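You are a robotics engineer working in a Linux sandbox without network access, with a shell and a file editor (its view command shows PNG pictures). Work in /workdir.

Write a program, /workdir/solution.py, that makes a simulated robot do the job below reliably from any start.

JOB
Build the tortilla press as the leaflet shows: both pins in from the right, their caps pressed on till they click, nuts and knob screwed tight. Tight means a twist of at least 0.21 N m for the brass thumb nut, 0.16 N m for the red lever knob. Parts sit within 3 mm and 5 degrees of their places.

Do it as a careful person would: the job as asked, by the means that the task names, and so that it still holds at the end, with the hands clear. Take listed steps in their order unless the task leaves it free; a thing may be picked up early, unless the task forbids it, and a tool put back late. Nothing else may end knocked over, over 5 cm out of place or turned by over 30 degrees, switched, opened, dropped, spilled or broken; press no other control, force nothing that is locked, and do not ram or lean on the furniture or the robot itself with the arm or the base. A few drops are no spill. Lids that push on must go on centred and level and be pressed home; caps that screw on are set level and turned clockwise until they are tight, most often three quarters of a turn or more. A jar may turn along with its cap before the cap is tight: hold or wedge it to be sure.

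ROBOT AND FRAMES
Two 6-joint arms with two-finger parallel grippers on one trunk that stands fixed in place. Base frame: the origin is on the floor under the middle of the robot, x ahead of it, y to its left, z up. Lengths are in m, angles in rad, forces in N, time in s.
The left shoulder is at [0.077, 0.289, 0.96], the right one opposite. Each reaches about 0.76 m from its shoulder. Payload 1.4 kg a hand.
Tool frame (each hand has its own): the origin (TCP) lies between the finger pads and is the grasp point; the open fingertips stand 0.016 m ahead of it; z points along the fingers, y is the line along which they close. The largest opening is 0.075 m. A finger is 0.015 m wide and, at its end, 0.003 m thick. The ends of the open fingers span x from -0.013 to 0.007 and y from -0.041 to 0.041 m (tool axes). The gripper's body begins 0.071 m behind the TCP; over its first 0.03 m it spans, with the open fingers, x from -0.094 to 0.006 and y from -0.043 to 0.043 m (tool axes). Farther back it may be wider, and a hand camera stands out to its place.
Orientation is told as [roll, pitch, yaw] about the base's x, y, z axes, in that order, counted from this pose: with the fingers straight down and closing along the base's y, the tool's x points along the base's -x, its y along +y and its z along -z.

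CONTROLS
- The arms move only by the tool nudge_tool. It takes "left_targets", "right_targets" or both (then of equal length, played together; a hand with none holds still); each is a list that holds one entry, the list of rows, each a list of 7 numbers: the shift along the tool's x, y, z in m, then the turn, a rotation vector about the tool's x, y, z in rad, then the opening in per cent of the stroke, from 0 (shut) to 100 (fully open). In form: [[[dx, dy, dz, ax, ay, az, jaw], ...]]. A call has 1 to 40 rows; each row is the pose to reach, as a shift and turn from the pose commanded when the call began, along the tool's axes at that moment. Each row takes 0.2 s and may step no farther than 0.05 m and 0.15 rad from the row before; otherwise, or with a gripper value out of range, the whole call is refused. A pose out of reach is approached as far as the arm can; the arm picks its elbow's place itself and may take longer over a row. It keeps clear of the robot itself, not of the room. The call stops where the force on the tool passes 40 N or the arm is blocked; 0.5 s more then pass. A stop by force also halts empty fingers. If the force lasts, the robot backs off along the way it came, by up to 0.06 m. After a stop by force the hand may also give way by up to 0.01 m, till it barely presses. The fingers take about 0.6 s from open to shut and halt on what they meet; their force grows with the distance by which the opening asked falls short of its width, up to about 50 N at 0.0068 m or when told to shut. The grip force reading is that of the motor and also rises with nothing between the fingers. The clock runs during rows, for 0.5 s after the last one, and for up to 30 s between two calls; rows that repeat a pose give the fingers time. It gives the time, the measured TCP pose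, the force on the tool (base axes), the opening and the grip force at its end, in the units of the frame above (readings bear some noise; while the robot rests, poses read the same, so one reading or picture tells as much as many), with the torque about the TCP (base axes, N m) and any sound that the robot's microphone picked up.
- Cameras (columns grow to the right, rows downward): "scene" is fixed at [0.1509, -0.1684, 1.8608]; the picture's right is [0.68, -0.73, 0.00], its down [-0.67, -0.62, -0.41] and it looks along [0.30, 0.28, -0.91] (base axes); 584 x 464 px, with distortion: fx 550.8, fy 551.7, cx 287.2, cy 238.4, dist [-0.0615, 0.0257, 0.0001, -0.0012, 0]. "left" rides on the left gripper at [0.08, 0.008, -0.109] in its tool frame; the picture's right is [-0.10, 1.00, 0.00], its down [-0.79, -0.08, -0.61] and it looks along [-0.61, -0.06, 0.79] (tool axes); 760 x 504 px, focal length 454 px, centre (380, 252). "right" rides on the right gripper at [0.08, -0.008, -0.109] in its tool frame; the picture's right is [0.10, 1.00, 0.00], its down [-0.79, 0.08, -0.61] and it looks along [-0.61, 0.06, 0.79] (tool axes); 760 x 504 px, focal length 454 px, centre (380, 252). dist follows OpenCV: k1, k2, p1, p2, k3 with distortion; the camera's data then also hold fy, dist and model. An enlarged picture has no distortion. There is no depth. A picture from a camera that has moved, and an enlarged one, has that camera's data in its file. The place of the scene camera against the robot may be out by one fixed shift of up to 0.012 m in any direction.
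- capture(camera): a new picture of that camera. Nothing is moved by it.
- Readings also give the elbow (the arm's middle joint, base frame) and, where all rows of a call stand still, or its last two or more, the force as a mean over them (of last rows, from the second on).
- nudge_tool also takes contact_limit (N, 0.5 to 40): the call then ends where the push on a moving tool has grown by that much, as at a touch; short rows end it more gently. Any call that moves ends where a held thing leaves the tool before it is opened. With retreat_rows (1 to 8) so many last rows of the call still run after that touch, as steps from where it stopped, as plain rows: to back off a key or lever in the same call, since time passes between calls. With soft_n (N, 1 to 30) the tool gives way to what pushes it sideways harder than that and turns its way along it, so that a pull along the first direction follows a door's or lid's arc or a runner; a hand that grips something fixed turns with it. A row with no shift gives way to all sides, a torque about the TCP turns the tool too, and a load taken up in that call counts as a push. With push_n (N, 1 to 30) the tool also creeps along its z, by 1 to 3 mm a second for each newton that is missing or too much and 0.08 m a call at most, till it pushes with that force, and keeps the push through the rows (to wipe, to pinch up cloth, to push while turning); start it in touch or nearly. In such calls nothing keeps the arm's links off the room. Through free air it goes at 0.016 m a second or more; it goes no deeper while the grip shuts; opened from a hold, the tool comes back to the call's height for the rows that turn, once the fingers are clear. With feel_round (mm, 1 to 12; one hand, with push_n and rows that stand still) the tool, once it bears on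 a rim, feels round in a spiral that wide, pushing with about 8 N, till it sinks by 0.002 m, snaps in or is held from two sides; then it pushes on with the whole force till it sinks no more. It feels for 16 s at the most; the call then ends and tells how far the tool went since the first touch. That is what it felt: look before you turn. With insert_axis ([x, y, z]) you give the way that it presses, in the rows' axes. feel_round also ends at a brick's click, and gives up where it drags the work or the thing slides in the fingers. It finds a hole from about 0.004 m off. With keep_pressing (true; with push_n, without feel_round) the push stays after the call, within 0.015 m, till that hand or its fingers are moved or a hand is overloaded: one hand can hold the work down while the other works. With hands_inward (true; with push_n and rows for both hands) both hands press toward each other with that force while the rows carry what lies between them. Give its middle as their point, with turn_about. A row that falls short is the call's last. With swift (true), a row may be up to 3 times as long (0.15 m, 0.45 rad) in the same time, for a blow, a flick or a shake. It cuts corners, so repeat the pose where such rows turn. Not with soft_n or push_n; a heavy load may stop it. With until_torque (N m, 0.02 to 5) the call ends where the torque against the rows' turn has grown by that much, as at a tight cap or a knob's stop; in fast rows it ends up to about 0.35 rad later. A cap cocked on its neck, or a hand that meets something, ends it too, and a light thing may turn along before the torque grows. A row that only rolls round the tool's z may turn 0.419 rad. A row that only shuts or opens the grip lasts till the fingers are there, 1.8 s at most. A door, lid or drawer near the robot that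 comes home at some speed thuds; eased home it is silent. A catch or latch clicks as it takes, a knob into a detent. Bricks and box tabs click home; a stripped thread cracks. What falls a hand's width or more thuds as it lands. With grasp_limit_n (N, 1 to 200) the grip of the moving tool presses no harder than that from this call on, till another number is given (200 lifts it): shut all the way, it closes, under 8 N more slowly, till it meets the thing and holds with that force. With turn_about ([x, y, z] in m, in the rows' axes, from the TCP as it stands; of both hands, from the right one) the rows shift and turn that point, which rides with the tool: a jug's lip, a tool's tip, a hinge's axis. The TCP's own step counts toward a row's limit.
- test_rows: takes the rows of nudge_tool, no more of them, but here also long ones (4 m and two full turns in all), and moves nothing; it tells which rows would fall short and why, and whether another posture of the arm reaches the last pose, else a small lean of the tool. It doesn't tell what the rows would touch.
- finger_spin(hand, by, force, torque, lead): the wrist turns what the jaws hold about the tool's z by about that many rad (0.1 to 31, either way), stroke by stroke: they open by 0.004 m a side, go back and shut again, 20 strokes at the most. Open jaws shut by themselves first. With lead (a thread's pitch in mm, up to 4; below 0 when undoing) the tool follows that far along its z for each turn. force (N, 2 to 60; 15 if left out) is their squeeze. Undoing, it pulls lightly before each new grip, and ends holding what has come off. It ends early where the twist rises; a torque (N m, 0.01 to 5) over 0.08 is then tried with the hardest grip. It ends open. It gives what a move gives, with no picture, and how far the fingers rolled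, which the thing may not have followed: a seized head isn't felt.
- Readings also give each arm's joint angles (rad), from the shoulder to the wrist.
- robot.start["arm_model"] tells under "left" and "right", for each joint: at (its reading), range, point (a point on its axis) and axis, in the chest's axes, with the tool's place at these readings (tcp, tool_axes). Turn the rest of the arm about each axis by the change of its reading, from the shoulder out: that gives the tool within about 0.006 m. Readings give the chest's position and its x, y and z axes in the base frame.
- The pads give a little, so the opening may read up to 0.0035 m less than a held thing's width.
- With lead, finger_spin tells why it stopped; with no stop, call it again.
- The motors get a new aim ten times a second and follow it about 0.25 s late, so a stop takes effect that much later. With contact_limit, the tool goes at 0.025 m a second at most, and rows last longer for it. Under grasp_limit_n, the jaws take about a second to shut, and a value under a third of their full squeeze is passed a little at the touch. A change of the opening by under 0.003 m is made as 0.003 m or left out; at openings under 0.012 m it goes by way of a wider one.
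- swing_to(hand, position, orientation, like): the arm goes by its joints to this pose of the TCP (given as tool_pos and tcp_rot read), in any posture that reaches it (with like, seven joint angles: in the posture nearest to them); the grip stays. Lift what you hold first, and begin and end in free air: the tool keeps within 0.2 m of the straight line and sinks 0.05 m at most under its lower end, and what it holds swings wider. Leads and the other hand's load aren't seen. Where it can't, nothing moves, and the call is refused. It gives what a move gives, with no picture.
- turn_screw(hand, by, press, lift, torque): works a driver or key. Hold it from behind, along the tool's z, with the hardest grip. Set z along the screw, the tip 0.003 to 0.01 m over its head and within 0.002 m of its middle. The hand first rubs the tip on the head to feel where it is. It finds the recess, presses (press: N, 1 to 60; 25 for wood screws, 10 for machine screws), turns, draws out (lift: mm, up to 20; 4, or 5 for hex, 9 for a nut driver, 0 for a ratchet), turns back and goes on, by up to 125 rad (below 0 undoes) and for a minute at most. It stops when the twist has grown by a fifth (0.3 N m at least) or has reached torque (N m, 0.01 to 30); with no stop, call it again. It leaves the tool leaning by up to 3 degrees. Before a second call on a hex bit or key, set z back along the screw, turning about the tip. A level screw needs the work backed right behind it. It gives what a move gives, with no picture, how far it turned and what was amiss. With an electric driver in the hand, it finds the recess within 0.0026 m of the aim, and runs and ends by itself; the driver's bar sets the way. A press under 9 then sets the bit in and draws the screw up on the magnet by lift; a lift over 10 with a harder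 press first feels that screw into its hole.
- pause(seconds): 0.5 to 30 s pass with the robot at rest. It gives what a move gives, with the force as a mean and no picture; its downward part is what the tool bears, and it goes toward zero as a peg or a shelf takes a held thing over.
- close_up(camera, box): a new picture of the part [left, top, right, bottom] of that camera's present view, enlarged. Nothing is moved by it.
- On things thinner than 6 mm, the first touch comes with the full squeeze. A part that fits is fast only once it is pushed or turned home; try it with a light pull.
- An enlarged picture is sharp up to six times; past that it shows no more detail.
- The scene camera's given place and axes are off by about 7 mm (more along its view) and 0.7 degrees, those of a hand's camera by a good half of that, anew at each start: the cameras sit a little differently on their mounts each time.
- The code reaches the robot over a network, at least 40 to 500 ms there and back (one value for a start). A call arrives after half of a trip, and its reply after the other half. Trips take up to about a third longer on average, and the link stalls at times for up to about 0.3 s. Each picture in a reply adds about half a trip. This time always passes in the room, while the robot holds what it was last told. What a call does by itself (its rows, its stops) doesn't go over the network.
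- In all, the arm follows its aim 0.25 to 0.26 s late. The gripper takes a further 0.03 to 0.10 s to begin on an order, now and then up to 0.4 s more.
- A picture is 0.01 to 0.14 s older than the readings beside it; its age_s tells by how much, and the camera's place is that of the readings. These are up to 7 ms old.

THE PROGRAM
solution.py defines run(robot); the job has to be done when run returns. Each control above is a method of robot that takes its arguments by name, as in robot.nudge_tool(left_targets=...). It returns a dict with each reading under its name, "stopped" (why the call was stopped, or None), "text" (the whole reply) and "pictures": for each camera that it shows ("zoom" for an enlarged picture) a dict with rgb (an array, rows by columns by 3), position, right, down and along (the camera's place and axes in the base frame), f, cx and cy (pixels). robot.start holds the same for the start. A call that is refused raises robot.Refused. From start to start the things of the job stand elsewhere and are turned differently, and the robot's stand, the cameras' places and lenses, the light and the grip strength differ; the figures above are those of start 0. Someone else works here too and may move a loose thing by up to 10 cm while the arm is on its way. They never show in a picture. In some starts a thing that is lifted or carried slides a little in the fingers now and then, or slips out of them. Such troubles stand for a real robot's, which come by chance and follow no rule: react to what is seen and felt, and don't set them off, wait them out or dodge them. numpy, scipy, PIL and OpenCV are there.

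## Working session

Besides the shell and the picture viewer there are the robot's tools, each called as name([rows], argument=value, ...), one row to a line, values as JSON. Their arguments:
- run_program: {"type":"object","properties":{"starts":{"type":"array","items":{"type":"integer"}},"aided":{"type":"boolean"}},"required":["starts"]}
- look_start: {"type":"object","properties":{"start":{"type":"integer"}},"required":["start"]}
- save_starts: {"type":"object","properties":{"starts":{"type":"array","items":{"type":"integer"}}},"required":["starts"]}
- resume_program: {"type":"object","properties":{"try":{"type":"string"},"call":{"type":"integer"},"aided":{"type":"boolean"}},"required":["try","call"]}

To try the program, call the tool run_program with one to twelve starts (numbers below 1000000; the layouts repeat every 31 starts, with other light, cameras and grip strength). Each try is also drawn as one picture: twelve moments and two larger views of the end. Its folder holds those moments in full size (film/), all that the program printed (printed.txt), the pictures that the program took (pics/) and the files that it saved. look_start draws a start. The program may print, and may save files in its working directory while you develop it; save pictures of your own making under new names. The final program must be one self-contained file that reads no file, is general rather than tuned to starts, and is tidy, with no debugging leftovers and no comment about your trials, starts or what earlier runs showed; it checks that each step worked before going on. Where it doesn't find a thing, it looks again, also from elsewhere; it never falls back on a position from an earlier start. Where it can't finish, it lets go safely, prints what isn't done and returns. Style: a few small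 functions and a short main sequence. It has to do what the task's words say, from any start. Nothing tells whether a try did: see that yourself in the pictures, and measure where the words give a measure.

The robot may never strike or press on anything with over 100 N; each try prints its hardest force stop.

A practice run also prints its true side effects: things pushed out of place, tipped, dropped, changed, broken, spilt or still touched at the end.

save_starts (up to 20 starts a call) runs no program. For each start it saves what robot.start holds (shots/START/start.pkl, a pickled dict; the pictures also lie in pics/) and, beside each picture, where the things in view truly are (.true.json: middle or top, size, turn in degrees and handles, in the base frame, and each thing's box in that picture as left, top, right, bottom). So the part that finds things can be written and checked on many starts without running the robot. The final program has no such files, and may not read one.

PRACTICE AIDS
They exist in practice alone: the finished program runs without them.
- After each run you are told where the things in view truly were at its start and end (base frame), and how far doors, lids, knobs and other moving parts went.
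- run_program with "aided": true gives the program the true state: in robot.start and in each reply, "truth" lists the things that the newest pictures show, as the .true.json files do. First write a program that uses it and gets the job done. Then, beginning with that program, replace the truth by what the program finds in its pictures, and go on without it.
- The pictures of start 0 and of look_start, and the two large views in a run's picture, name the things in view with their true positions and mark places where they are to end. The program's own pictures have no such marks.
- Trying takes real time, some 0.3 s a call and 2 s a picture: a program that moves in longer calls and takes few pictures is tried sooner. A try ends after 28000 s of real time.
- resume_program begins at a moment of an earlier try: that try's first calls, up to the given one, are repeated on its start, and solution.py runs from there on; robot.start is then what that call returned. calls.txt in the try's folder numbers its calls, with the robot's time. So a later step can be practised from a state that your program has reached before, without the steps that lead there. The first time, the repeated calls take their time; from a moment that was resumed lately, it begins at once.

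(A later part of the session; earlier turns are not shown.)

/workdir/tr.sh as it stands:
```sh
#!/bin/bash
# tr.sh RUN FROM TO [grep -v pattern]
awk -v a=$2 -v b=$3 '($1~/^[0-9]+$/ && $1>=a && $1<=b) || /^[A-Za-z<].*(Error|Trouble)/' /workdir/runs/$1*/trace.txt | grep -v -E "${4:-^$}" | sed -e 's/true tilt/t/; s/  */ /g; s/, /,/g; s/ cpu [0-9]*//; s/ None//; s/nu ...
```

run_program(starts=[62,63,64,65,67,68,69,70,72,75,76,77], aided=true)

```text
start 62: the program ran to its end; ended at 3612 s after 1431 calls; force stops 0; side effects: none; picture: runs/030_start62/film.png
truly, at the start (base frame, m): press base middle [0.536, 0.132, 0.772], turned -91.0 degrees; pressing plate middle [0.6, 0.342, 0.774], turned -174.0 degrees; pressure block middle [0.438, 0.378, 0.759], turned -153.0 degrees; lever fork middle [0.654, -0.129, 0.795], turned -92.0 degrees; press lever middle [0.484, 0.577, 0.765], turned -65.0 degrees; long pin middle [0.564, -0.137, 0.764], turned -2.0 degrees; short pin middle [0.505, -0.075, 0.764], turned -2.0 degrees; red pin cap middle [0.502, -0.165, 0.757], turned 178.0 degrees; red pin cap middle [0.5, -0.22, 0.757], turned 178.0 degrees; brass thumb nut middle [0.408, -0.018, 0.758], turned 40.0 degrees; brass thumb nut middle [0.4, -0.096, 0.758], turned 113.0 degrees; red lever knob middle [0.445, -0.227, 0.765], turned -106.0 degrees; black prep board middle [0.548, -0.136, 0.752], turned -92.0 degrees; blue prep board middle [0.55, 0.4, 0.744], turned -90.0 degrees
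truly, at the end (base frame, m): press base middle [0.538, 0.134, 0.772], turned -91.0 degrees; pressing plate middle [0.56, 0.133, 0.796], turned -91.0 degrees; pressure block middle [0.573, 0.133, 0.821], turned -94.0 degrees; lever fork middle [0.436, 0.137, 0.817], turned -91.0 degrees; press lever middle [0.554, 0.138, 0.852], turned -90.0 degrees; long pin middle [0.641, 0.131, 0.781], turned 179.0 degrees; short pin middle [0.435, 0.136, 0.844], turned 179.0 degrees; red pin cap middle [0.643, 0.23, 0.781], turned 179.0 degrees; red pin cap middle [0.436, 0.18, 0.844], turned 179.0 degrees; brass thumb nut middle [0.435, 0.069, 0.792], turned 17.0 degrees; brass thumb nut middle [0.438, 0.204, 0.792], turned 81.0 degrees; red lever knob middle [0.663, 0.139, 0.879], turned -121.0 degrees; red peg middle [0.46, -0.715, 0.748], turned -6.0 degrees; blue prep board middle [0.55, 0.4, 0.744], turned -90.0 degrees
second nut: the fingers have lost the second nut
second nut: the fingers have lost the second nut
calls 1431 time 3611.6 cpu 294

start 63: the program ran to its end; ended at 1493 s after 681 calls; force stops 0; side effects: none; picture: runs/030_start63/film.png
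truly, at the start (base frame, m): press base middle [0.455, 0.063, 0.772], turned 89.0 degrees; pressing plate middle [0.457, 0.271, 0.774], turned -90.0 degrees; pressure block middle [0.313, 0.328, 0.759], turned -172.0 degrees; lever fork middle [0.555, -0.17, 0.795], turned -90.0 degrees; press lever middle [0.435, 0.448, 0.768], turned -89.0 degrees; long pin middle [0.465, -0.181, 0.764], turned 0.0 degrees; short pin middle [0.405, -0.121, 0.764], turned 0.0 degrees; red pin cap middle [0.404, -0.21, 0.757], turned 180.0 degrees; red pin cap middle [0.404, -0.265, 0.757], turned 180.0 degrees; brass thumb nut middle [0.288, 0.023, 0.75], turned 159.0 degrees; brass thumb nut middle [0.359, -0.065, 0.758], turned 118.0 degrees; red lever knob middle [0.334, -0.228, 0.765], turned 103.0 degrees; blue prep board middle [0.436, 0.353, 0.744], turned -89.0 degrees; black prep board middle [0.45, -0.18, 0.752], turned -90.0 degrees; red peg middle [0.36, -0.765, 0.748], turned -6.0 degrees; green peg middle [0.365, -0.82, 0.748], turned 5.0 degrees
truly, at the end (base frame, m): press base middle [0.455, 0.062, 0.772], turned 89.0 degrees; pressing plate middle [0.433, 0.063, 0.796], turned 89.0 degrees; pressure block middle [0.313, 0.328, 0.759], turned -172.0 degrees; lever fork middle [0.554, -0.17, 0.795], turned -90.0 degrees; press lever middle [0.435, 0.448, 0.768], turned -89.0 degrees; long pin middle [0.351, 0.077, 0.781], turned -1.0 degrees; short pin middle [0.405, -0.121, 0.764], turned 0.0 degrees; red pin cap middle [0.476, 0.007, 0.801], turned -33.0 degrees; red pin cap middle [0.403, -0.265, 0.757], turned 180.0 degrees; brass thumb nut middle [0.288, 0.023, 0.75], turned 159.0 degrees; brass thumb nut middle [0.358, -0.065, 0.758], turned 118.0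 degrees; red lever knob middle [0.336, -0.227, 0.765], turned 38.0 degrees; blue prep board middle [0.436, 0.353, 0.744], turned -89.0 degrees; red peg middle [0.36, -0.765, 0.748], turned -6.0 degrees
first cap: the right arm was stopped
first cap: no grasp brings the long pin to its place
first cap: no grasp brings the long pin to its place
first cap: no grasp brings the long pin to its place
first cap: no grasp brings the long pin to its place
first cap: no grasp brings the long pin to its place
first cap: the long pin is not where it was
first cap: the first cap does not click
first cap: no grasp brings the long pin to its place
Stopped: the first cap could not be fitted. Not done: first cap, block, fork, first nut, second nut, lever, short pin, second cap, knob
calls 681 time 1492.4 cpu 152

start 64: the program ran to its end; ended at 4075 s after 1448 calls; force stops 0; side effects: none; picture: runs/030_start64/film.png
truly, at the start (base frame, m): press base middle [0.565, 0.032, 0.772], turned -91.0 degrees; pressing plate middle [0.581, 0.252, 0.774], turned -97.0 degrees; pressure block middle [0.435, 0.164, 0.757], turned 173.0 degrees; lever fork middle [0.675, -0.202, 0.795], turned -105.0 degrees; press lever middle [0.554, 0.396, 0.768], turned -97.0 degrees; long pin middle [0.57, -0.242, 0.764], turned -1.0 degrees; short pin middle [0.511, -0.181, 0.764], turned -1.0 degrees; red pin cap middle [0.509, -0.27, 0.757], turned 179.0 degrees; red pin cap middle [0.508, -0.325, 0.757], turned 179.0 degrees; brass thumb nut middle [0.453, -0.091, 0.75], turned -56.0 degrees; brass thumb nut middle [0.448, -0.247, 0.758], turned 135.0 degrees; red lever knob middle [0.461, -0.331, 0.765], turned -85.0 degrees; black prep board middle [0.555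, -0.241, 0.752], turned -91.0 degrees; blue prep board middle [0.543, 0.301, 0.744], turned -97.0 degrees
truly, at the end (base frame, m): press base middle [0.564, 0.034, 0.772], turned -91.0 degrees; pressing plate middle [0.586, 0.034, 0.796], turned -91.0 degrees; pressure block middle [0.599, 0.034, 0.821], turned -91.0 degrees; lever fork middle [0.462, 0.036, 0.817], turned -91.0 degrees; press lever middle [0.582, 0.033, 0.852], turned -91.0 degrees; long pin middle [0.667, 0.03, 0.781], turned 179.0 degrees; short pin middle [0.463, 0.034, 0.844], turned 179.0 degrees; red pin cap middle [0.669, 0.129, 0.781], turned -1.0 degrees; red pin cap middle [0.463, 0.077, 0.844], turned 179.0 degrees; brass thumb nut middle [0.461, -0.031, 0.792], turned -103.0 degrees; brass thumb nut middle [0.464, 0.105, 0.792], turned 112.0 degrees; red lever knob middle [0.691, 0.031, 0.879], turned -170.0 degrees; blue prep board middle [0.543, 0.301, 0.744], turned -97.0 degrees
calls 1448 time 4074.5 cpu 284

start 65: the program ran to its end; ended at 4010 s after 1390 calls; force stops 0; side effects: none; picture: runs/030_start65/film.png
truly, at the start (base frame, m): press base middle [0.459, 0.065, 0.772], turned -97.0 degrees; pressing plate middle [0.443, 0.267, 0.774], turned -88.0 degrees; pressure block middle [0.3, 0.293, 0.759], turned 123.0 degrees; lever fork middle [0.555, -0.17, 0.795], turned -90.0 degrees; press lever middle [0.508, 0.506, 0.765], turned -104.0 degrees; long pin middle [0.465, -0.181, 0.764], turned 0.0 degrees; short pin middle [0.405, -0.121, 0.764], turned 0.0 degrees; red pin cap middle [0.404, -0.21, 0.757], turned 180.0 degrees; red pin cap middle [0.404, -0.265, 0.757], turned 180.0 degrees; brass thumb nut middle [0.312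, -0.079, 0.758], turned 32.0 degrees; brass thumb nut middle [0.357, -0.188, 0.758], turned -21.0 degrees; red lever knob middle [0.317, -0.241, 0.765], turned 166.0 degrees; black prep board middle [0.45, -0.18, 0.752], turned -90.0 degrees; blue prep board middle [0.43, 0.342, 0.744], turned -88.0 degrees; press leaflet middle [0.726, 0.056, 0.873], turned -87.0 degrees
truly, at the end (base frame, m): press base middle [0.45, 0.06, 0.772], turned -95.0 degrees; pressing plate middle [0.472, 0.059, 0.796], turned -95.0 degrees; pressure block middle [0.485, 0.057, 0.821], turned 86.0 degrees; lever fork middle [0.349, 0.07, 0.817], turned -95.0 degrees; press lever middle [0.466, 0.059, 0.852], turned -96.0 degrees; long pin middle [0.553, 0.05, 0.781], turned 175.0 degrees; short pin middle [0.348, 0.068, 0.844], turned -5.0 degrees; red pin cap middle [0.562, 0.148, 0.781], turned 175.0 degrees; red pin cap middle [0.352, 0.111, 0.844], turned -5.0 degrees; brass thumb nut middle [0.343, 0.002, 0.792], turned -75.0 degrees; brass thumb nut middle [0.355, 0.137, 0.792], turned -52.0 degrees; red lever knob middle [0.575, 0.047, 0.879], turned -132.0 degrees; blue prep board middle [0.43, 0.342, 0.744], turned -88.0 degrees; red peg middle [0.36, -0.765, 0.748], turned -6.0 degrees
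plate: the left arm was stopped
long pin: the right arm was stopped
block: the block is not where it was
calls 1390 time 4010.1 cpu 290

start 67: the program ran to its end; ended at 3552 s after 1353 calls; force stops 0; side effects: none; picture: runs/030_start67/film.png
truly, at the start (base frame, m): press base middle [0.419, 0.222, 0.772], turned -86.0 degrees; pressing plate middle [0.487, 0.445, 0.774], turned -84.0 degrees; pressure block middle [0.301, 0.431, 0.759], turned 6.0 degrees; lever fork middle [0.555, -0.02, 0.795], turned -90.0 degrees; press lever middle [0.421, 0.601, 0.768], turned -78.0 degrees; long pin middle [0.465, -0.031, 0.764], turned 0.0 degrees; short pin middle [0.405, 0.029, 0.764], turned 0.0 degrees; red pin cap middle [0.404, -0.06, 0.757], turned 180.0 degrees; red pin cap middle [0.404, -0.115, 0.757], turned 180.0 degrees; brass thumb nut middle [0.332, 0.074, 0.758], turned -100.0 degrees; brass thumb nut middle [0.308, 0.002, 0.758], turned 87.0 degrees; red lever knob middle [0.315, -0.08, 0.765], turned -178.0 degrees; red peg middle [0.36, -0.615, 0.748], turned -6.0 degrees; green peg middle [0.365, -0.67, 0.748], turned 5.0 degrees; blue prep board middle [0.439, 0.485, 0.744], turned -84.0 degrees; blue tin middle [0.51, -0.655, 0.765], turned 90.0 degrees
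truly, at the end (base frame, m): press base middle [0.42, 0.224, 0.772], turned -88.0 degrees; pressing plate middle [0.441, 0.225, 0.796], turned -88.0 degrees; pressure block middle [0.454, 0.225, 0.821], turned -89.0 degrees; lever fork middle [0.318, 0.22, 0.817], turned -88.0 degrees; press lever middle [0.436, 0.222, 0.852], turned -89.0 degrees; long pin middle [0.523, 0.225, 0.781], turned -178.0 degrees; short pin middle [0.317, 0.218, 0.844], turned 2.0 degrees; red pin cap middle [0.52, 0.324, 0.781], turned 2.0 degrees; red pin cap middle [0.316, 0.262, 0.844], turned 2.0 degrees; brass thumb nut middle [0.316, 0.288, 0.792], turned 73.0 degrees; brass thumb nut middle [0.321, 0.152, 0.792], turned 43.0 degrees; red lever knob middle [0.545, 0.224, 0.879], turned -132.0 degrees; blue prep board middle [0.439, 0.486, 0.744], turned -84.0 degrees; red peg middle [0.36, -0.615, 0.748], turned -6.0 degrees; green peg middle [0.365, -0.67, 0.748], turned 5.0 degrees; pink peg middle [0.35, -0.725, 0.748], turned -2.0 degrees
long pin: the long pin is not home
short pin: no free way for the left arm
calls 1353 time 3551.8 cpu 248

start 68: the program ran to its end; ended at 3617 s after 1301 calls; force stops 0; side effects: none; picture: runs/030_start68/film.png
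truly, at the start (base frame, m): press base middle [0.532, 0.173, 0.772], turned -91.0 degrees; pressing plate middle [0.598, 0.397, 0.774], turned -88.0 degrees; pressure block middle [0.389, 0.327, 0.756], turned -169.0 degrees; lever fork middle [0.655, -0.07, 0.795], turned -90.0 degrees; press lever middle [0.551, 0.535, 0.768], turned -88.0 degrees; long pin middle [0.565, -0.08, 0.764], turned 0.0 degrees; short pin middle [0.505, -0.021, 0.764], turned 0.0 degrees; red pin cap middle [0.504, -0.11, 0.757], turned 180.0 degrees; red pin cap middle [0.504, -0.165, 0.757], turned 180.0 degrees; brass thumb nut middle [0.416, 0.026, 0.758], turned 77.0 degrees; brass thumb nut middle [0.453, -0.025, 0.758], turned -117.0 degrees; red lever knob middle [0.439, -0.133, 0.765], turned -158.0 degrees; black prep board middle [0.55, -0.08, 0.752], turned -90.0 degrees; blue prep board middle [0.553, 0.44, 0.744], turned -88.0 degrees
truly, at the end (base frame, m): press base middle [0.529, 0.169, 0.772], turned -91.0 degrees; pressing plate middle [0.552, 0.169, 0.796], turned -91.0 degrees; pressure block middle [0.565, 0.168, 0.821], turned -92.0 degrees; lever fork middle [0.427, 0.169, 0.817], turned -90.0 degrees; press lever middle [0.547, 0.169, 0.852], turned -90.0 degrees; long pin middle [0.633, 0.166, 0.781], turned 180.0 degrees; short pin middle [0.428, 0.168, 0.844], turned 180.0 degrees; red pin cap middle [0.428, 0.212, 0.844], turned 180.0 degrees; red pin cap middle [0.634, 0.265, 0.781], turned 180.0 degrees; brass thumb nut middle [0.427, 0.102, 0.792], turned 58.0 degrees; brass thumb nut middle [0.428, 0.238, 0.792], turned -148.0 degrees; red lever knob middle [0.656, 0.17, 0.879], turned 147.0 degrees; red peg middle [0.46, -0.665, 0.748],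 turned -6.0 degrees; blue prep board middle [0.553, 0.44, 0.744], turned -88.0 degrees; green peg middle [0.465, -0.72, 0.748], turned 5.0 degrees
second nut: the fingers have lost the second nut
calls 1301 time 3616.9 cpu 335

start 69: the program ran to its end; ended at 3683 s after 1483 calls; force stops 0; side effects: none; picture: runs/030_start69/film.png
truly, at the start (base frame, m): press base middle [0.559, 0.13, 0.772], turned -90.0 degrees; pressing plate middle [0.548, 0.338, 0.774], turned -171.0 degrees; pressure block middle [0.407, 0.357, 0.759], turned 101.0 degrees; lever fork middle [0.668, -0.099, 0.795], turned -72.0 degrees; press lever middle [0.538, 0.491, 0.768], turned -92.0 degrees; long pin middle [0.565, -0.13, 0.764], turned 0.0 degrees; short pin middle [0.505, -0.071, 0.764], turned 0.0 degrees; red pin cap middle [0.504, -0.16, 0.757], turned 180.0 degrees; red pin cap middle [0.504, -0.215, 0.757], turned 180.0 degrees; brass thumb nut middle [0.513, 0.011, 0.75], turned -97.0 degrees; brass thumb nut middle [0.408, -0.113, 0.758], turned -55.0 degrees; red lever knob middle [0.412, -0.238, 0.765], turned 177.0 degrees; blue prep board middle [0.534, 0.396, 0.744], turned -92.0 degrees; red peg middle [0.46, -0.715, 0.748], turned -6.0 degrees; black prep board middle [0.55, -0.13, 0.752], turned -90.0 degrees
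truly, at the end (base frame, m): press base middle [0.556, 0.127, 0.772], turned -91.0 degrees; pressing plate middle [0.578, 0.127, 0.796], turned -90.0 degrees; pressure block middle [0.592, 0.127, 0.821], turned 87.0 degrees; lever fork middle [0.454, 0.128, 0.817], turned -90.0 degrees; press lever middle [0.572, 0.128, 0.852], turned -89.0 degrees; long pin middle [0.66, 0.125, 0.781], turned 180.0 degrees; short pin middle [0.453, 0.125, 0.844], turned 180.0 degrees; red pin cap middle [0.454, 0.169, 0.844], turned 180.0 degrees; red pin cap middle [0.661, 0.224, 0.781], turned 179.0 degrees; brass thumb nut middle [0.454, 0.06, 0.792], turned 165.0 degrees; brass thumb nut middle [0.455, 0.196, 0.792], turned -70.0 degrees; red lever knob middle [0.681, 0.13, 0.879], turned 145.0 degrees; blue prep board middle [0.534, 0.396, 0.744], turned -92.0 degrees; red peg middle [0.46, -0.715, 0.748], turned -6.0 degrees
lever: the lever is not home
calls 1483 time 3682.8 cpu 280

start 70: the program ran to its end; ended at 4761 s after 2043 calls; force stops 0; side effects: none; picture: runs/030_start70/film.png
truly, at the start (base frame, m): press base middle [0.517, 0.185, 0.772], turned 95.0 degrees; pressing plate middle [0.542, 0.407, 0.774], turned -91.0 degrees; pressure block middle [0.346, 0.342, 0.759], turned -104.0 degrees; lever fork middle [0.605, -0.07, 0.795], turned -90.0 degrees; press lever middle [0.502, 0.548, 0.768], turned -91.0 degrees; long pin middle [0.515, -0.081, 0.764], turned 0.0 degrees; short pin middle [0.455, -0.021, 0.764], turned 0.0 degrees; red pin cap middle [0.454, -0.11, 0.757], turned 180.0 degrees; red pin cap middle [0.454, -0.165, 0.757], turned 180.0 degrees; brass thumb nut middle [0.335, 0.051, 0.75], turned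 42.0 degrees; brass thumb nut middle [0.33, -0.065, 0.75], turned 135.0 degrees; red lever knob middle [0.37, -0.166, 0.765], turned 178.0 degrees; red peg middle [0.41, -0.665, 0.748], turned -6.0 degrees; black prep board middle [0.5, -0.08, 0.752], turned -90.0 degrees; green peg middle [0.415, -0.72, 0.748], turned 5.0 degrees; blue prep board middle [0.499, 0.453, 0.744], turned -91.0 degrees
truly, at the end (base frame, m): press base middle [0.517, 0.187, 0.772], turned 97.0 degrees; pressing plate middle [0.495, 0.186, 0.796], turned 97.0 degrees; pressure block middle [0.482, 0.184, 0.821], turned -84.0 degrees; lever fork middle [0.617, 0.2, 0.817], turned 97.0 degrees; press lever middle [0.499, 0.187, 0.852], turned 96.0 degrees; long pin middle [0.414, 0.176, 0.781], turned -173.0 degrees; short pin middle [0.617, 0.201, 0.844], turned -174.0 degrees; red pin cap middle [0.621, 0.158, 0.844], turned -174.0 degrees; red pin cap middle [0.426, 0.078, 0.781], turned -173.0 degrees; brass thumb nut middle [0.61, 0.267, 0.792], turned 107.0 degrees; brass thumb nut middle [0.626, 0.132, 0.792], turned 170.0 degrees; red lever knob middle [0.39, 0.176, 0.879], turned 105.0 degrees; red peg middle [0.41, -0.665, 0.748], turned -6.0 degrees; blue prep board middle [0.499, 0.453, 0.744], turned -91.0 degrees; green peg middle [0.415, -0.72, 0.748], turned 5.0 degrees; pink peg middle [0.4, -0.775, 0.748], turned -2.0 degrees
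calls 2043 time 4761.4 cpu 292

start 72: the program ran to its end; ended at 3492 s after 1291 calls; force stops 0; side effects: none; picture: runs/030_start72/film.png
truly, at the start (base frame, m): press base middle [0.417, 0.196, 0.772], turned -87.0 degrees; pressing plate middle [0.422, 0.402, 0.774], turned -92.0 degrees; pressure block middle [0.275, 0.426, 0.759], turned -15.0 degrees; lever fork middle [0.502, -0.022, 0.795], turned -111.0 degrees; press lever middle [0.388, 0.569, 0.768], turned 100.0 degrees; long pin middle [0.415, -0.081, 0.764], turned 0.0 degrees; short pin middle [0.355, -0.021, 0.764], turned 0.0 degrees; red pin cap middle [0.354, -0.11, 0.757], turned 180.0 degrees; red pin cap middle [0.354, -0.165, 0.757], turned 180.0 degrees; brass thumb nut middle [0.31, 0.061, 0.75], turned -174.0 degrees; brass thumb nut middle [0.282, -0.075, 0.758], turned -163.0 degrees; red lever knob middle [0.275, -0.186, 0.765], turned -78.0 degrees; black prep board middle [0.4, -0.08, 0.752], turned -90.0 degrees; blue prep board middle [0.38, 0.449, 0.744], turned -92.0 degrees; press leaflet middle [0.679, 0.216, 0.873], turned -90.0 degrees
truly, at the end (base frame, m): press base middle [0.418, 0.198, 0.772], turned -88.0 degrees; pressing plate middle [0.439, 0.199, 0.796], turned -88.0 degrees; pressure block middle [0.453, 0.2, 0.821], turned -91.0 degrees; lever fork middle [0.316, 0.195, 0.817], turned -88.0 degrees; press lever middle [0.433, 0.197, 0.852], turned -89.0 degrees; long pin middle [0.521, 0.2, 0.781], turned -178.0 degrees; short pin middle [0.315, 0.193, 0.844], turned 2.0 degrees; red pin cap middle [0.314, 0.237, 0.844], turned -178.0 degrees; red pin cap middle [0.518, 0.299, 0.781], turned -178.0 degrees; brass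 thumb nut middle [0.319, 0.127, 0.792], turned 149.0 degrees; brass thumb nut middle [0.314, 0.263, 0.792], turned 179.0 degrees; red lever knob middle [0.543, 0.199, 0.879], turned -140.0 degrees; blue prep board middle [0.38, 0.449, 0.744], turned -92.0 degrees; red peg middle [0.31, -0.665, 0.748], turned -6.0 degrees; green peg middle [0.315, -0.72, 0.748], turned 5.0 degrees; blue tin middle [0.46, -0.705, 0.765], turned 90.0 degrees
block: the block is not where it was
lever: the lever is not home
calls 1291 time 3491.9 cpu 231

start 75: the program ran to its end; ended at 4597 s after 1555 calls; force stops 0; side effects: none; picture: runs/030_start75/film.png
truly, at the start (base frame, m): press base middle [0.505, 0.146, 0.772], turned -93.0 degrees; pressing plate middle [0.543, 0.36, 0.774], turned -89.0 degrees; pressure block middle [0.362, 0.383, 0.759], turned -59.0 degrees; lever fork middle [0.604, -0.121, 0.795], turned -87.0 degrees; press lever middle [0.447, 0.518, 0.768], turned -66.0 degrees; long pin middle [0.515, -0.136, 0.764], turned 3.0 degrees; short pin middle [0.452, -0.079, 0.764], turned 3.0 degrees; red pin cap middle [0.455, -0.168, 0.757], turned -177.0 degrees; red pin cap middle [0.458, -0.223, 0.757], turned -177.0 degrees; brass thumb nut middle [0.407, -0.022, 0.758], turned 95.0 degrees; brass thumb nut middle [0.37, -0.099, 0.758], turned -55.0 degrees; red lever knob middle [0.401, -0.241, 0.765], turned 105.0 degrees; red peg middle [0.41, -0.715, 0.748], turned -6.0 degrees; green peg middle [0.415, -0.77, 0.748], turned 5.0 degrees; black prep board middle [0.499, -0.136, 0.752], turned -87.0 degrees
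truly, at the end (base frame, m): press base middle [0.503, 0.144, 0.772], turned -92.0 degrees; pressing plate middle [0.525, 0.144, 0.796], turned -92.0 degrees; pressure block middle [0.538, 0.143, 0.821], turned 88.0 degrees; lever fork middle [0.402, 0.147, 0.817], turned -92.0 degrees; press lever middle [0.52, 0.145, 0.852], turned -91.0 degrees; long pin middle [0.607, 0.139, 0.781], turned 178.0 degrees; short pin middle [0.401, 0.144, 0.844], turned -2.0 degrees; red pin cap middle [0.403, 0.188, 0.844], turned -2.0 degrees; red pin cap middle [0.61, 0.238, 0.781], turned -2.0 degrees; brass thumb nut middle [0.399, 0.08, 0.792], turned 73.0 degrees; brass thumb nut middle [0.404, 0.216, 0.792], turned -89.0 degrees; red lever knob middle [0.629, 0.144, 0.879], turned -147.0 degrees; blue prep board middle [0.499, 0.404, 0.744], turned -89.0 degrees; red peg middle [0.41, -0.715, 0.748], turned -6.0 degrees; green peg middle [0.415, -0.77, 0.748], turned 5.0 degrees
second nut: the fingers have lost the second nut
second nut: the fingers have lost the second nut
lever: the lever is not home
lever: the lever is not home
calls 1555 time 4596.6 cpu 305

start 76: the program ran to its end; ended at 3595 s after 1259 calls; force stops 0; side effects: none; picture: runs/030_start76/film.png
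truly, at the start (base frame, m): press base middle [0.417, 0.125, 0.772], turned -88.0 degrees; pressing plate middle [0.443, 0.355, 0.774], turned -90.0 degrees; pressure block middle [0.258, 0.256, 0.758], turned -118.0 degrees; lever fork middle [0.509, -0.118, 0.795], turned -90.0 degrees; press lever middle [0.401, 0.495, 0.768], turned -90.0 degrees; long pin middle [0.419, -0.129, 0.764], turned 0.0 degrees; short pin middle [0.359, -0.069, 0.764], turned 0.0 degrees; red pin cap middle [0.358, -0.158, 0.757], turned 180.0 degrees; red pin cap middle [0.358, -0.213, 0.757], turned 180.0 degrees; brass thumb nut middle [0.263, -0.004, 0.758], turned -178.0 degrees; brass thumb nut middle [0.253, -0.091, 0.758], turned 36.0 degrees; red lever knob middle [0.267, -0.218, 0.765], turned -157.0 degrees; black prep board middle [0.404, -0.128, 0.752], turned -90.0 degrees; blue prep board middle [0.4, 0.4, 0.744], turned -90.0 degrees; press leaflet middle [0.708, 0.044, 0.873], turned -98.0 degrees
truly, at the end (base frame, m): press base middle [0.416, 0.124, 0.772], turned -88.0 degrees; pressing plate middle [0.437, 0.125, 0.796], turned -88.0 degrees; pressure block middle [0.45, 0.125, 0.821], turned 92.0 degrees; lever fork middle [0.314, 0.119, 0.817], turned -88.0 degrees; press lever middle [0.432, 0.124, 0.852], turned -88.0 degrees; long pin middle [0.519, 0.126, 0.781], turned -178.0 degrees; short pin middle [0.314, 0.117, 0.844], turned 2.0 degrees; red pin cap middle [0.312, 0.161, 0.844], turned 2.0 degrees; red pin cap middle [0.516, 0.225, 0.781], turned -178.0 degrees; brass thumb nut middle [0.317, 0.052, 0.792], turned 100.0 degrees; brass thumb nut middle [0.311, 0.188, 0.792], turned 62.0 degrees; red lever knob middle [0.542, 0.129, 0.879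], turned -129.0 degrees; blue prep board middle [0.4, 0.4, 0.744], turned -90.0 degrees; red peg middle [0.31, -0.715, 0.748], turned -6.0 degrees; green peg middle [0.315, -0.77, 0.748], turned 5.0 degrees
short pin: no free way for the left arm
calls 1259 time 3595.0 cpu 231

start 77: the program ran to its end; ended at 3635 s after 1343 calls; force stops 0; side effects: none; picture: runs/030_start77/film.png
truly, at the start (base frame, m): press base middle [0.488, 0.021, 0.772], turned -88.0 degrees; pressing plate middle [0.552, 0.252, 0.774], turned -89.0 degrees; pressure block middle [0.4, 0.219, 0.759], turned 1.0 degrees; lever fork middle [0.633, -0.22, 0.795], turned -179.0 degrees; press lever middle [0.466, 0.476, 0.766], turned 169.0 degrees; long pin middle [0.515, -0.231, 0.764], turned 0.0 degrees; short pin middle [0.455, -0.171, 0.764], turned 0.0 degrees; red pin cap middle [0.454, -0.26, 0.757], turned 180.0 degrees; red pin cap middle [0.454, -0.315, 0.757], turned 180.0 degrees; brass thumb nut middle [0.355, -0.106, 0.758], turned 70.0 degrees; brass thumb nut middle [0.39, -0.215, 0.758], turned -90.0 degrees; red lever knob middle [0.37, -0.327, 0.765], turned 148.0 degrees; black prep board middle [0.5, -0.23, 0.752], turned -90.0 degrees; blue prep board middle [0.508, 0.296, 0.744], turned -89.0 degrees
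truly, at the end (base frame, m): press base middle [0.482, 0.023, 0.772], turned -90.0 degrees; pressing plate middle [0.505, 0.022, 0.796], turned -90.0 degrees; pressure block middle [0.518, 0.022, 0.821], turned 87.0 degrees; lever fork middle [0.38, 0.024, 0.817], turned -91.0 degrees; press lever middle [0.498, 0.022, 0.852], turned -90.0 degrees; long pin middle [0.586, 0.021, 0.781], turned 180.0 degrees; short pin middle [0.38, 0.023, 0.844], turned 180.0 degrees; red pin cap middle [0.38, 0.067, 0.844], turned 180.0 degrees; red pin cap middle [0.587, 0.12, 0.781], turned 180.0 degrees; brass thumb nut middle [0.381, -0.045, 0.792], turned 26.0 degrees; brass thumb nut middle [0.381, 0.091, 0.792], turned -152.0 degrees; red lever knob middle [0.607, 0.022, 0.879], turned -129.0 degrees; blue prep board middle [0.508, 0.296, 0.744], turned -89.0 degrees
calls 1343 time 3634.9 cpu 237
```

```bash
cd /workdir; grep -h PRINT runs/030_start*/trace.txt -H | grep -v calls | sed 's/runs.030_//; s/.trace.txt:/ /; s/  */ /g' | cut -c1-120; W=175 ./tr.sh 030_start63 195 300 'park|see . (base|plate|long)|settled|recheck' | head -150
```

```text
start62 871 2227.0 PRINT second nut: the fingers have lost the second nut 
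start62 913 2354.8 PRINT second nut: the fingers have lost the second nut 
start63 327 698.0 PRINT first cap: the right arm was stopped 
start63 353 770.2 PRINT first cap: no grasp brings the long pin to its place 
start63 361 802.0 PRINT first cap: no grasp brings the long pin to its place 
start63 374 848.1 PRINT first cap: no grasp brings the long pin to its place 
start63 382 884.3 PRINT first cap: no grasp brings the long pin to its place 
start63 390 917.2 PRINT first cap: no grasp brings the long pin to its place 
start63 430 1034.8 PRINT first cap: the long pin is not where it was 
start63 658 1415.3 PRINT first cap: the first cap does not click 
start63 680 1482.7 PRINT first cap: no grasp brings the long pin to its place 
start63 680 1482.7 PRINT Stopped: the first cap could not be fitted. Not done: first cap, block, fork, first nut, second
start65 36 123.1 PRINT plate: the left arm was stopped 
start65 121 328.8 PRINT long pin: the right arm was stopped 
start65 355 869.0 PRINT block: the block is not where it was 
start67 224 490.6 PRINT long pin: the long pin is not home 
start67 960 2475.1 PRINT short pin: no free way for the left arm 
start68 795 2193.6 PRINT second nut: the fingers have lost the second nut 
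start69 980 2463.1 PRINT lever: the lever is not home 
start72 307 682.9 PRINT block: the block is not where it was 
start72 849 2297.1 PRINT lever: the lever is not home 
start75 812 2353.3 PRINT second nut: the fingers have lost the second nut 
start75 888 2633.0 PRINT second nut: the fingers have lost the second nut 
start75 1016 3008.7 PRINT lever: the lever is not home 
start75 1086 3184.3 PRINT lever: the lever is not home 
start76 864 2424.1 PRINT short pin: no free way for the left arm 
 195 427.5 . l 2 w18.0 g53.5 F[-1.2,0.9,-0.3] T[0.04,-0.01,-0.02] 
 196 428.8 . l 2 w18.0 g53.7 F[-1.1,0.3,-2.3] T[0.06,-0.02,0.01] 
 197 430.1 . l 2 w18.0 g54.2 F[-0.7,0.4,-1.1] T[0.08,0.01,-0.02] 
 198 431.4 . l 2 w18.0 g54.0 F[-0.9,0.9,-1.0] T[0.04,0.0,-0.01] 
 199 432.7 . l 2 w18.0 g54.5 F[-1.8,1.4,-1.7] T[0.0,0.0,0.02] 
 200 434.0 . l 2 w18.0 g53.7 F[-1.2,0.6,-0.1] T[0.06,0.01,0.0] 
 201 435.3 . l 2 w18.0 g53.9 F[-0.9,0.9,-0.8] T[0.02,0.0,0.01] 
 202 436.5 . l 2 w18.0 g54.2 F[-0.4,1.4,-1.2] T[0.07,-0.01,-0.01] 
 203 437.8 . l 2 w18.0 g54.0 F[-1.4,0.4,0.0] T[0.07,0.01,-0.01] 
 204 439.1 . l 2 w18.0 g54.1 F[-1.3,0.4,0.2] T[0.05,0.0,-0.06] 
 205 440.3 . l 2 w18.0 g53.6 F[-1.2,1.4,-0.1] T[0.05,-0.04,-0.02] 
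 206 441.6 . l 2 w18.0 g54.2 F[-0.94,0.66,-0.7] T[0.0,-0.02,-0.01] 
 207 442.9 . l 2 w18.0 g53.8 F[-1.4,1.0,0.0] T[0.04,-0.02,0.0] 
 207 442.9 < drive True offset [ 0.9 -0.1 -0.2] turn [-0.0 -0.3 0.1]
 207 442.9 > let_go left base
 208 444.1 . l 2 w18.0 g53.8 F[1.9,-0.8,-0.5] T[-0.07,0.02,0.08] 
 209 445.8 . l 4 w34.0 g0.2 F[0.28,0.18,-0.21] T[0.0,-0.01,0.02] 
 210 447.7 . l 5 w34.0 g0.2 F[-0.1,0.2,0.0] T[-0.01,-0.01,0.0] 
 210 447.7 < fit_pin offset [ 1.2 -0.1 -0.0] turn [-0.2 -0.3 0.0]
 210 447.7 > verify seat of long pin
 210 447.7 > inspect long pin
 211 455.0 . l 29 w34.0 g0.1 F[0.53,-0.04,0.26] T[-0.01,-0.01,0.0] 
 213 463.4 . l 30 w34.0 g0.0 F[-0.43,0.01,0.31] T[0.0,0.01,0.02] 
 215 471.6 . l 31 w34.0 g0.0 F[-0.91,0.46,-0.01] T[0.01,0.02,-0.01] 
 216 471.6 < inspect True
 216 471.6 < verify offset [ 0.3 -0.2 -0.0] turn [ 0.0 -0.0 0.0]
 216 471.6 < do_step offset [ 0.3 -0.2 -0.0] turn [ 0.0 -0.0 0.0]
 216 471.6 == checkpoint do_step
 216 471.6 > do_step seat of first cap
 216 471.6 > fit_cap seat of first cap
 216 471.6 > press_cap seat of first cap seat of long pin
 216 471.6 > make_room long pin []
 216 471.6 < make_room [[[station(left)],]]
 216 471.6 > fetch first cap
 216 471.6 > locate first cap
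 216 471.6 > inspect first cap
 217 479.7 . l 29 w34.0 g0.0 F[-0.09,-0.12,-0.81] T[0.01,-0.01,0.01] 
 218 486.4 . r 26 w24.0 g0.1 F[-0.9,-0.27,-0.04] T[0.0,0.04,0.0] 
 219 486.4 see r first cap n109 sh0.77 m0.71 [ 3.2 -2.6 7.7] [-2.6 -1.0 -0.0] err[ 5.4 2.7 -2.4] t 90 yaw 180.0
 220 486.4 > way_round right first cap
 220 486.4 < way_round 1.218
 220 486.4 see r first cap n109 sh0.81 m0.72 [-1.9 0.5 -0.8] [-0.2 -0.3 0.0] err[ 5.3 2.3 -1.2] t 90 yaw 180.0
 221 496.3 . r 31 w24.0 g0.2 F[-0.29,-0.29,0.24] T[0.01,0.0,0.01] 
 222 496.3 see r first cap n63 sh0.74 m0.67 [-1.2 -2.3 -0.5] [-0.0 0.2 -0.0] err[ 6.1 1.9 -0.5] t 90 yaw 180.0
 223 496.3 > way_round right first cap
 223 496.3 < way_round 0.5573
 223 496.3 see r first cap n63 sh0.80 m0.59 [-0.1 -0.1 0.0] [-0.0 0.1 -0.0] err[ 6.1 1.9 -0.5] t 90 yaw 180.0
 223 496.3 < inspect True
 223 496.3 < locate
 223 496.3 > make_room first cap [,,]
 223 496.3 > plan_fetch first cap [station(right)]
 223 496.3 < plan_fetch [[[station(right),station(right)],],[[station(right),station(right)],]]
 223 496.3 < make_room [[[station(right),station(right)],],[[station(right),station(right)],]]
 223 496.3 > pick_up first cap station(right)
 223 496.3 > take_hold right first cap
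 224 511.6 . r 37 w34.0 g0.1 F[0.77,0.13,0.51] T[-0.02,-0.02,-0.01] 
 225 511.6 see r first cap n109 sh0.75 m0.69 [ 0.4 -0.2 2.7] [-0.1 -0.6 -0.0] err[ 6.3 2.9 -0.4] t 90 yaw 180.0
 226 513.8 . r 3 w34.0 g0.1 F[1.2,0.5,0.6] T[0.02,0.03,0.01] 
 227 513.8 see r first cap n108 sh0.76 m0.69 [-0.7 -0.4 0.6] [-0.0 -0.3 -0.0] err[ 6.7 3.0 -0.1] t 90 yaw 180.0
 228 515.7 . r 2 w34.0 g0.0 F[-0.3,0.4,1.7] T[0.01,0.03,0.01] 
 229 517.0 . r 2 w34.0 g0.0 F[-0.2,0.2,1.1] T[-0.01,0.03,-0.01] 
 230 518.6 . r 4 w25.5 g54.3 F[1.07,1.19,4.65] T[0.01,0.09,-0.02] 
 231 520.3 . r 4 w34.5 g0.0 F[0.42,0.12,-0.23] T[0.01,-0.02,0.01] 
 232 521.6 . r 2 w34.5 g0.0 F[-0.4,0.3,0.4] T[-0.04,0.02,-0.01] 
 233 522.9 . r 2 w34.5 g0.1 F[-1.1,-0.5,-0.1] T[0.03,-0.02,-0.01] 
 234 524.5 . r 4 w17.0 g53.6 F[-1.46,-0.25,0.53] T[-0.03,-0.04,0.0] 
 235 526.0 . r 3 w17.0 g54.2 F[-0.6,0.4,-0.7] T[0.04,0.01,-0.01] 
 236 527.7 . r 4 w17.0 g53.9 F[-1.5,-1.3,-1.5] T[-0.03,0.0,0.01] 
 236 527.7 > put_down station(right)
 236 527.7 > carry station(right)
 237 527.7 see r first cap n83 sh0.79 m0.71 [-0.5 0.3 -1.5] [ 0.6 -0.2 0.0] err[6.3 3.8 0.1] t 90 yaw 179.0
 238 536.4 . r 34 w17.0 g53.8 F[-0.55,-0.89,0.62] T[-0.02,0.0,0.03] 
 238 536.4 < carry
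 239 536.4 see r first cap n83 sh0.78 m0.71 [0.9 0.1 0.5] [-0.3 -0.3 0.0] err[ 5.2 1.4 -0.3] t 90 yaw -153.0
 240 538.7 . r 3 w17.0 g53.9 F[-0.2,-0.1,0.9] T[-0.01,0.0,0.01] 
 241 540.4 . r 4 w17.0 g54.0 F[0.2,0.4,0.4] T[0.01,0.0,0.01] 
 242 541.9 . r 3 w17.0 g54.7 F[-0.2,-1.2,4.6] T[-0.04,-0.02,0.0] 
 243 543.4 . r 3 w17.0 g54.0 F[-0.4,-2.0,8.7] T[-0.09,0.01,-0.01] 
 243 543.4 > let_go right
 244 544.7 . r 2 w17.0 g54.1 F[2.1,-0.5,1.5] T[-0.03,-0.02,0.02] 
 245 546.3 . r 4 w34.0 g0.2 F[0.99,0.56,-0.27] T[0.0,0.0,0.0] 
 246 548.2 . r 5 w34.0 g0.0 F[0.5,0.6,-0.7] T[-0.01,-0.01,0.01] 
 246 548.2 > locate first cap
 246 548.2 > inspect first cap
 247 555.4 . r 31 w34.0 g0.1 F[0.47,0.33,-0.11] T[0.02,0.0,-0.02] 
 248 562.7 . l 30 w34.0 g0.0 F[-0.71,0.31,0.02] T[-0.01,-0.02,0.02] 
 249 562.7 see l first cap n104 sh0.77 m0.66 [ 0.3 -0.6 0.1] [-0.3 -0.5 0.0] err[ 4.3 1.9 -0.7] t 90 yaw -151.0
 250 570.8 . l 28 w34.0 g0.0 F[0.86,-0.67,0.26] T[-0.01,-0.01,-0.03] 
 251 570.8 see l first cap n109 sh0.78 m0.69 [-1.3 0.1 -0.1] [-0.1 -0.3 0.0] err[3.8 2.0 0.4] t 90 yaw -151.0
 251 570.8 < inspect True
 251 570.8 > make_room first cap [,,]
 251 570.8 > plan_fetch first cap [station(right)]
 251 570.8 < plan_fetch [[[station(right),station(right)],]]
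 251 570.8 < make_room [[[station(right),station(right)],]]
 251 570.8 > pick_up first cap station(right)
 251 570.8 > take_hold right first cap
 252 581.0 . l 39 w34.0 g0.1 F[0.67,0.31,1.07] T[-0.03,0.01,0.01] 
 253 588.8 . r 34 w34.0 g0.0 F[-1.23,-0.75,-0.04] T[0.0,-0.01,0.01] 
 254 588.8 see r first cap n63 sh0.79 m0.73 [-0.2 0.1 -0.2] [ 0.1 0.0 -0.0] err[3.6 2.0 0.6] t 90 yaw -151.0
 255 591.0 . r 3 w34.0 g0.0 F[0.6,0.1,0.9] T[-0.01,-0.01,0.0] 
 256 592.3 . r 2 w34.0 g0.0 F[0.8,0.8,0.4] T[0.0,0.0,0.02] 
 257 593.5 . r 2 w34.0 g0.0 F[-0.2,0.5,-0.2] T[-0.01,0.0,0.04] 
 258 594.8 . r 2 w34.0 g0.0 F[-0.7,-1.5,-0.3] T[-0.01,-0.02,0.03] 
 259 594.8 see r first cap n59 sh0.78 m0.71 [-0.1 0.1 -0.0] [ 0.1 0.1 -0.0] err[3.6 2.0 0.6] t 90 yaw -151.0
 260 596.8 . r 2 w34.0 g0.1 F[0.0,-0.1,-0.1] T[-0.02,0.0,-0.03] 
 261 598.0 . r 2 w34.0 g0.1 F[-0.1,-1.0,-0.1] T[-0.02,0.0,0.02] 
 262 599.7 . r 4 w17.0 g54.2 F[0.6,-0.38,0.25] T[0.01,-0.01,0.01] 
 263 601.3 . r 4 w17.0 g54.4 F[1.8,0.9,0.2] T[-0.01,0.0,0.01] 
 264 603.0 . r 4 w17.0 g52.8 F[1.1,-0.8,-0.3] T[0.0,0.0,-0.01] 
 264 603.0 < fetch station(right)
 264 603.0 > carry station(right)
 265 603.0 see r first cap n22 sh0.79 m0.78 [-0.8 0.0 -0.6] [0.1 0.5 0.0] err[4.4 2.7 0.1] t 90 yaw -153.0
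 266 608.4 . r 18 w16.8 g53.8 F[-0.53,-0.26,0.62] T[-0.03,0.01,0.02] 
 266 608.4 < carry
 266 608.4 > align right seat of first cap 2
 267 608.4 NOT r long pin n56 sh0.68 m0.18 [-0.1 -0.1 0.2] [-0.0 0.1 0.0] err[2.7 1.0 1.3] t 90 yaw -1.0
 267 608.4 see r first cap n23 sh0.79 m0.71 [-0.3 0.0 0.2] [0.3 1.1 0.0] err[4.8 3.5 0.5] t 90 yaw 178.0
 267 608.4 > watch right seat of first cap
 268 616.4 . l 23 w34.0 g0.1 F[0.4,0.15,0.32] T[0.0,0.01,-0.01] 
 269 616.4 see l first cap n73 sh0.74 m0.52 [-1.2 -1.0 1.6] [-1.0 -1.6 -0.0] err[4.1 2.0 1.4] t 90 yaw 178.0
 269 616.4 < watch [base,plate,first cap] offset [-2.8 0.0 32.7] turn [-1.2 -0.2 -0.1]
 270 618.4 . r 2 w16.8 g54.0 F[-0.9,0.0,-0.1] T[0.0,0.02,0.05] 
 271 619.7 . r 2 w16.8 g54.0 F[0.8,-0.4,-0.3] T[0.0,0.01,-0.01] 
 271 619.7 > watch right seat of first cap
 272 623.7 . l 8 w34.0 g0.0 F[0.51,-0.24,-0.1] T[0.0,-0.02,0.0] 
 273 623.7 see l first cap n62 sh0.72 m0.40 [ 0.1 -0.1 0.4] [ 0.2 -0.6 -0.0] err[3.6 2.4 1.5] t 90 yaw 180.0
 273 623.7 < watch [base,plate,first cap] offset [ 0.0 -0.2 19.3] turn [ 0.0 -0.1 -0.1]
 274 625.7 . r 2 w16.8 g53.6 F[1.5,1.0,-0.8] T[-0.01,0.02,0.01] 
 275 627.0 . r 2 w16.8 g54.0 F[0.0,0.5,-0.4] T[0.0,-0.02,0.0] 
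 275 627.0 < align offset [ 0.5 -0.0 19.0] turn [0.1 0.0 0.0]
 275 627.0 > regrasp seat of long pin [left]
 275 627.0 > take_hold left long pin
 276 633.5 . l 24 w34.0 g0.0 F[-0.12,-0.09,0.28] T[-0.03,0.03,0.01] 
 278 635.7 . l 3 w34.0 g0.1 F[-0.3,-1.3,1.3] T[-0.01,0.01,-0.02] 
 279 637.0 . l 2 w34.0 g0.0 F[-0.5,0.0,-0.4] T[0.02,0.01,0.0] 
 281 639.1 . l 2 w34.0 g0.0 F[1.3,0.4,-1.2] T[-0.01,0.02,-0.01] 
 282 640.4 . l 2 w34.0 g0.0 F[0.0,0.3,0.5] T[-0.01,-0.01,-0.01] 
 283 642.1 . l 4 w17.7 g54.5 F[-1.46,-0.41,0.28] T[-0.01,0.02,-0.05] 
 283 642.1 < regrasp left offset [ 0.3 -0.5 -0.2] turn [-0.1 -0.1 0.0]
 283 642.1 > snap right seat of first cap
 283 642.1 > peck right seat of first cap
 283 642.1 > align right seat of first cap 2
 284 642.1 see r first cap n27 sh0.78 m0.68 [ 0.0 0.1 -0.1] [-0.1 0.1 0.0] err[4.3 2.1 1.5] t 91 yaw -179.0
 284 642.1 > watch right seat of first cap
 284 642.1 < watch [] offset [ 0.2 0.5 13.7] turn [ 0.0 -0.0 0.0]
 285 644.3 . r 2 w16.8 g54.6 F[1.0,0.8,0.1] T[-0.04,0.01,0.04] 
 285 644.3 > watch right seat of first cap
 285 644.3 < watch [] offset [ 0.4 0.4 14.1] turn [ 0.1 -0.0 0.0]
 286 645.5 . r 2 w16.8 g54.1 F[0.52,0.68,-0.32] T[0.01,0.01,0.01] 
 286 645.5 < align offset [ 0.4 0.4 14.2] turn [ 0.1 -0.0 0.0]
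```

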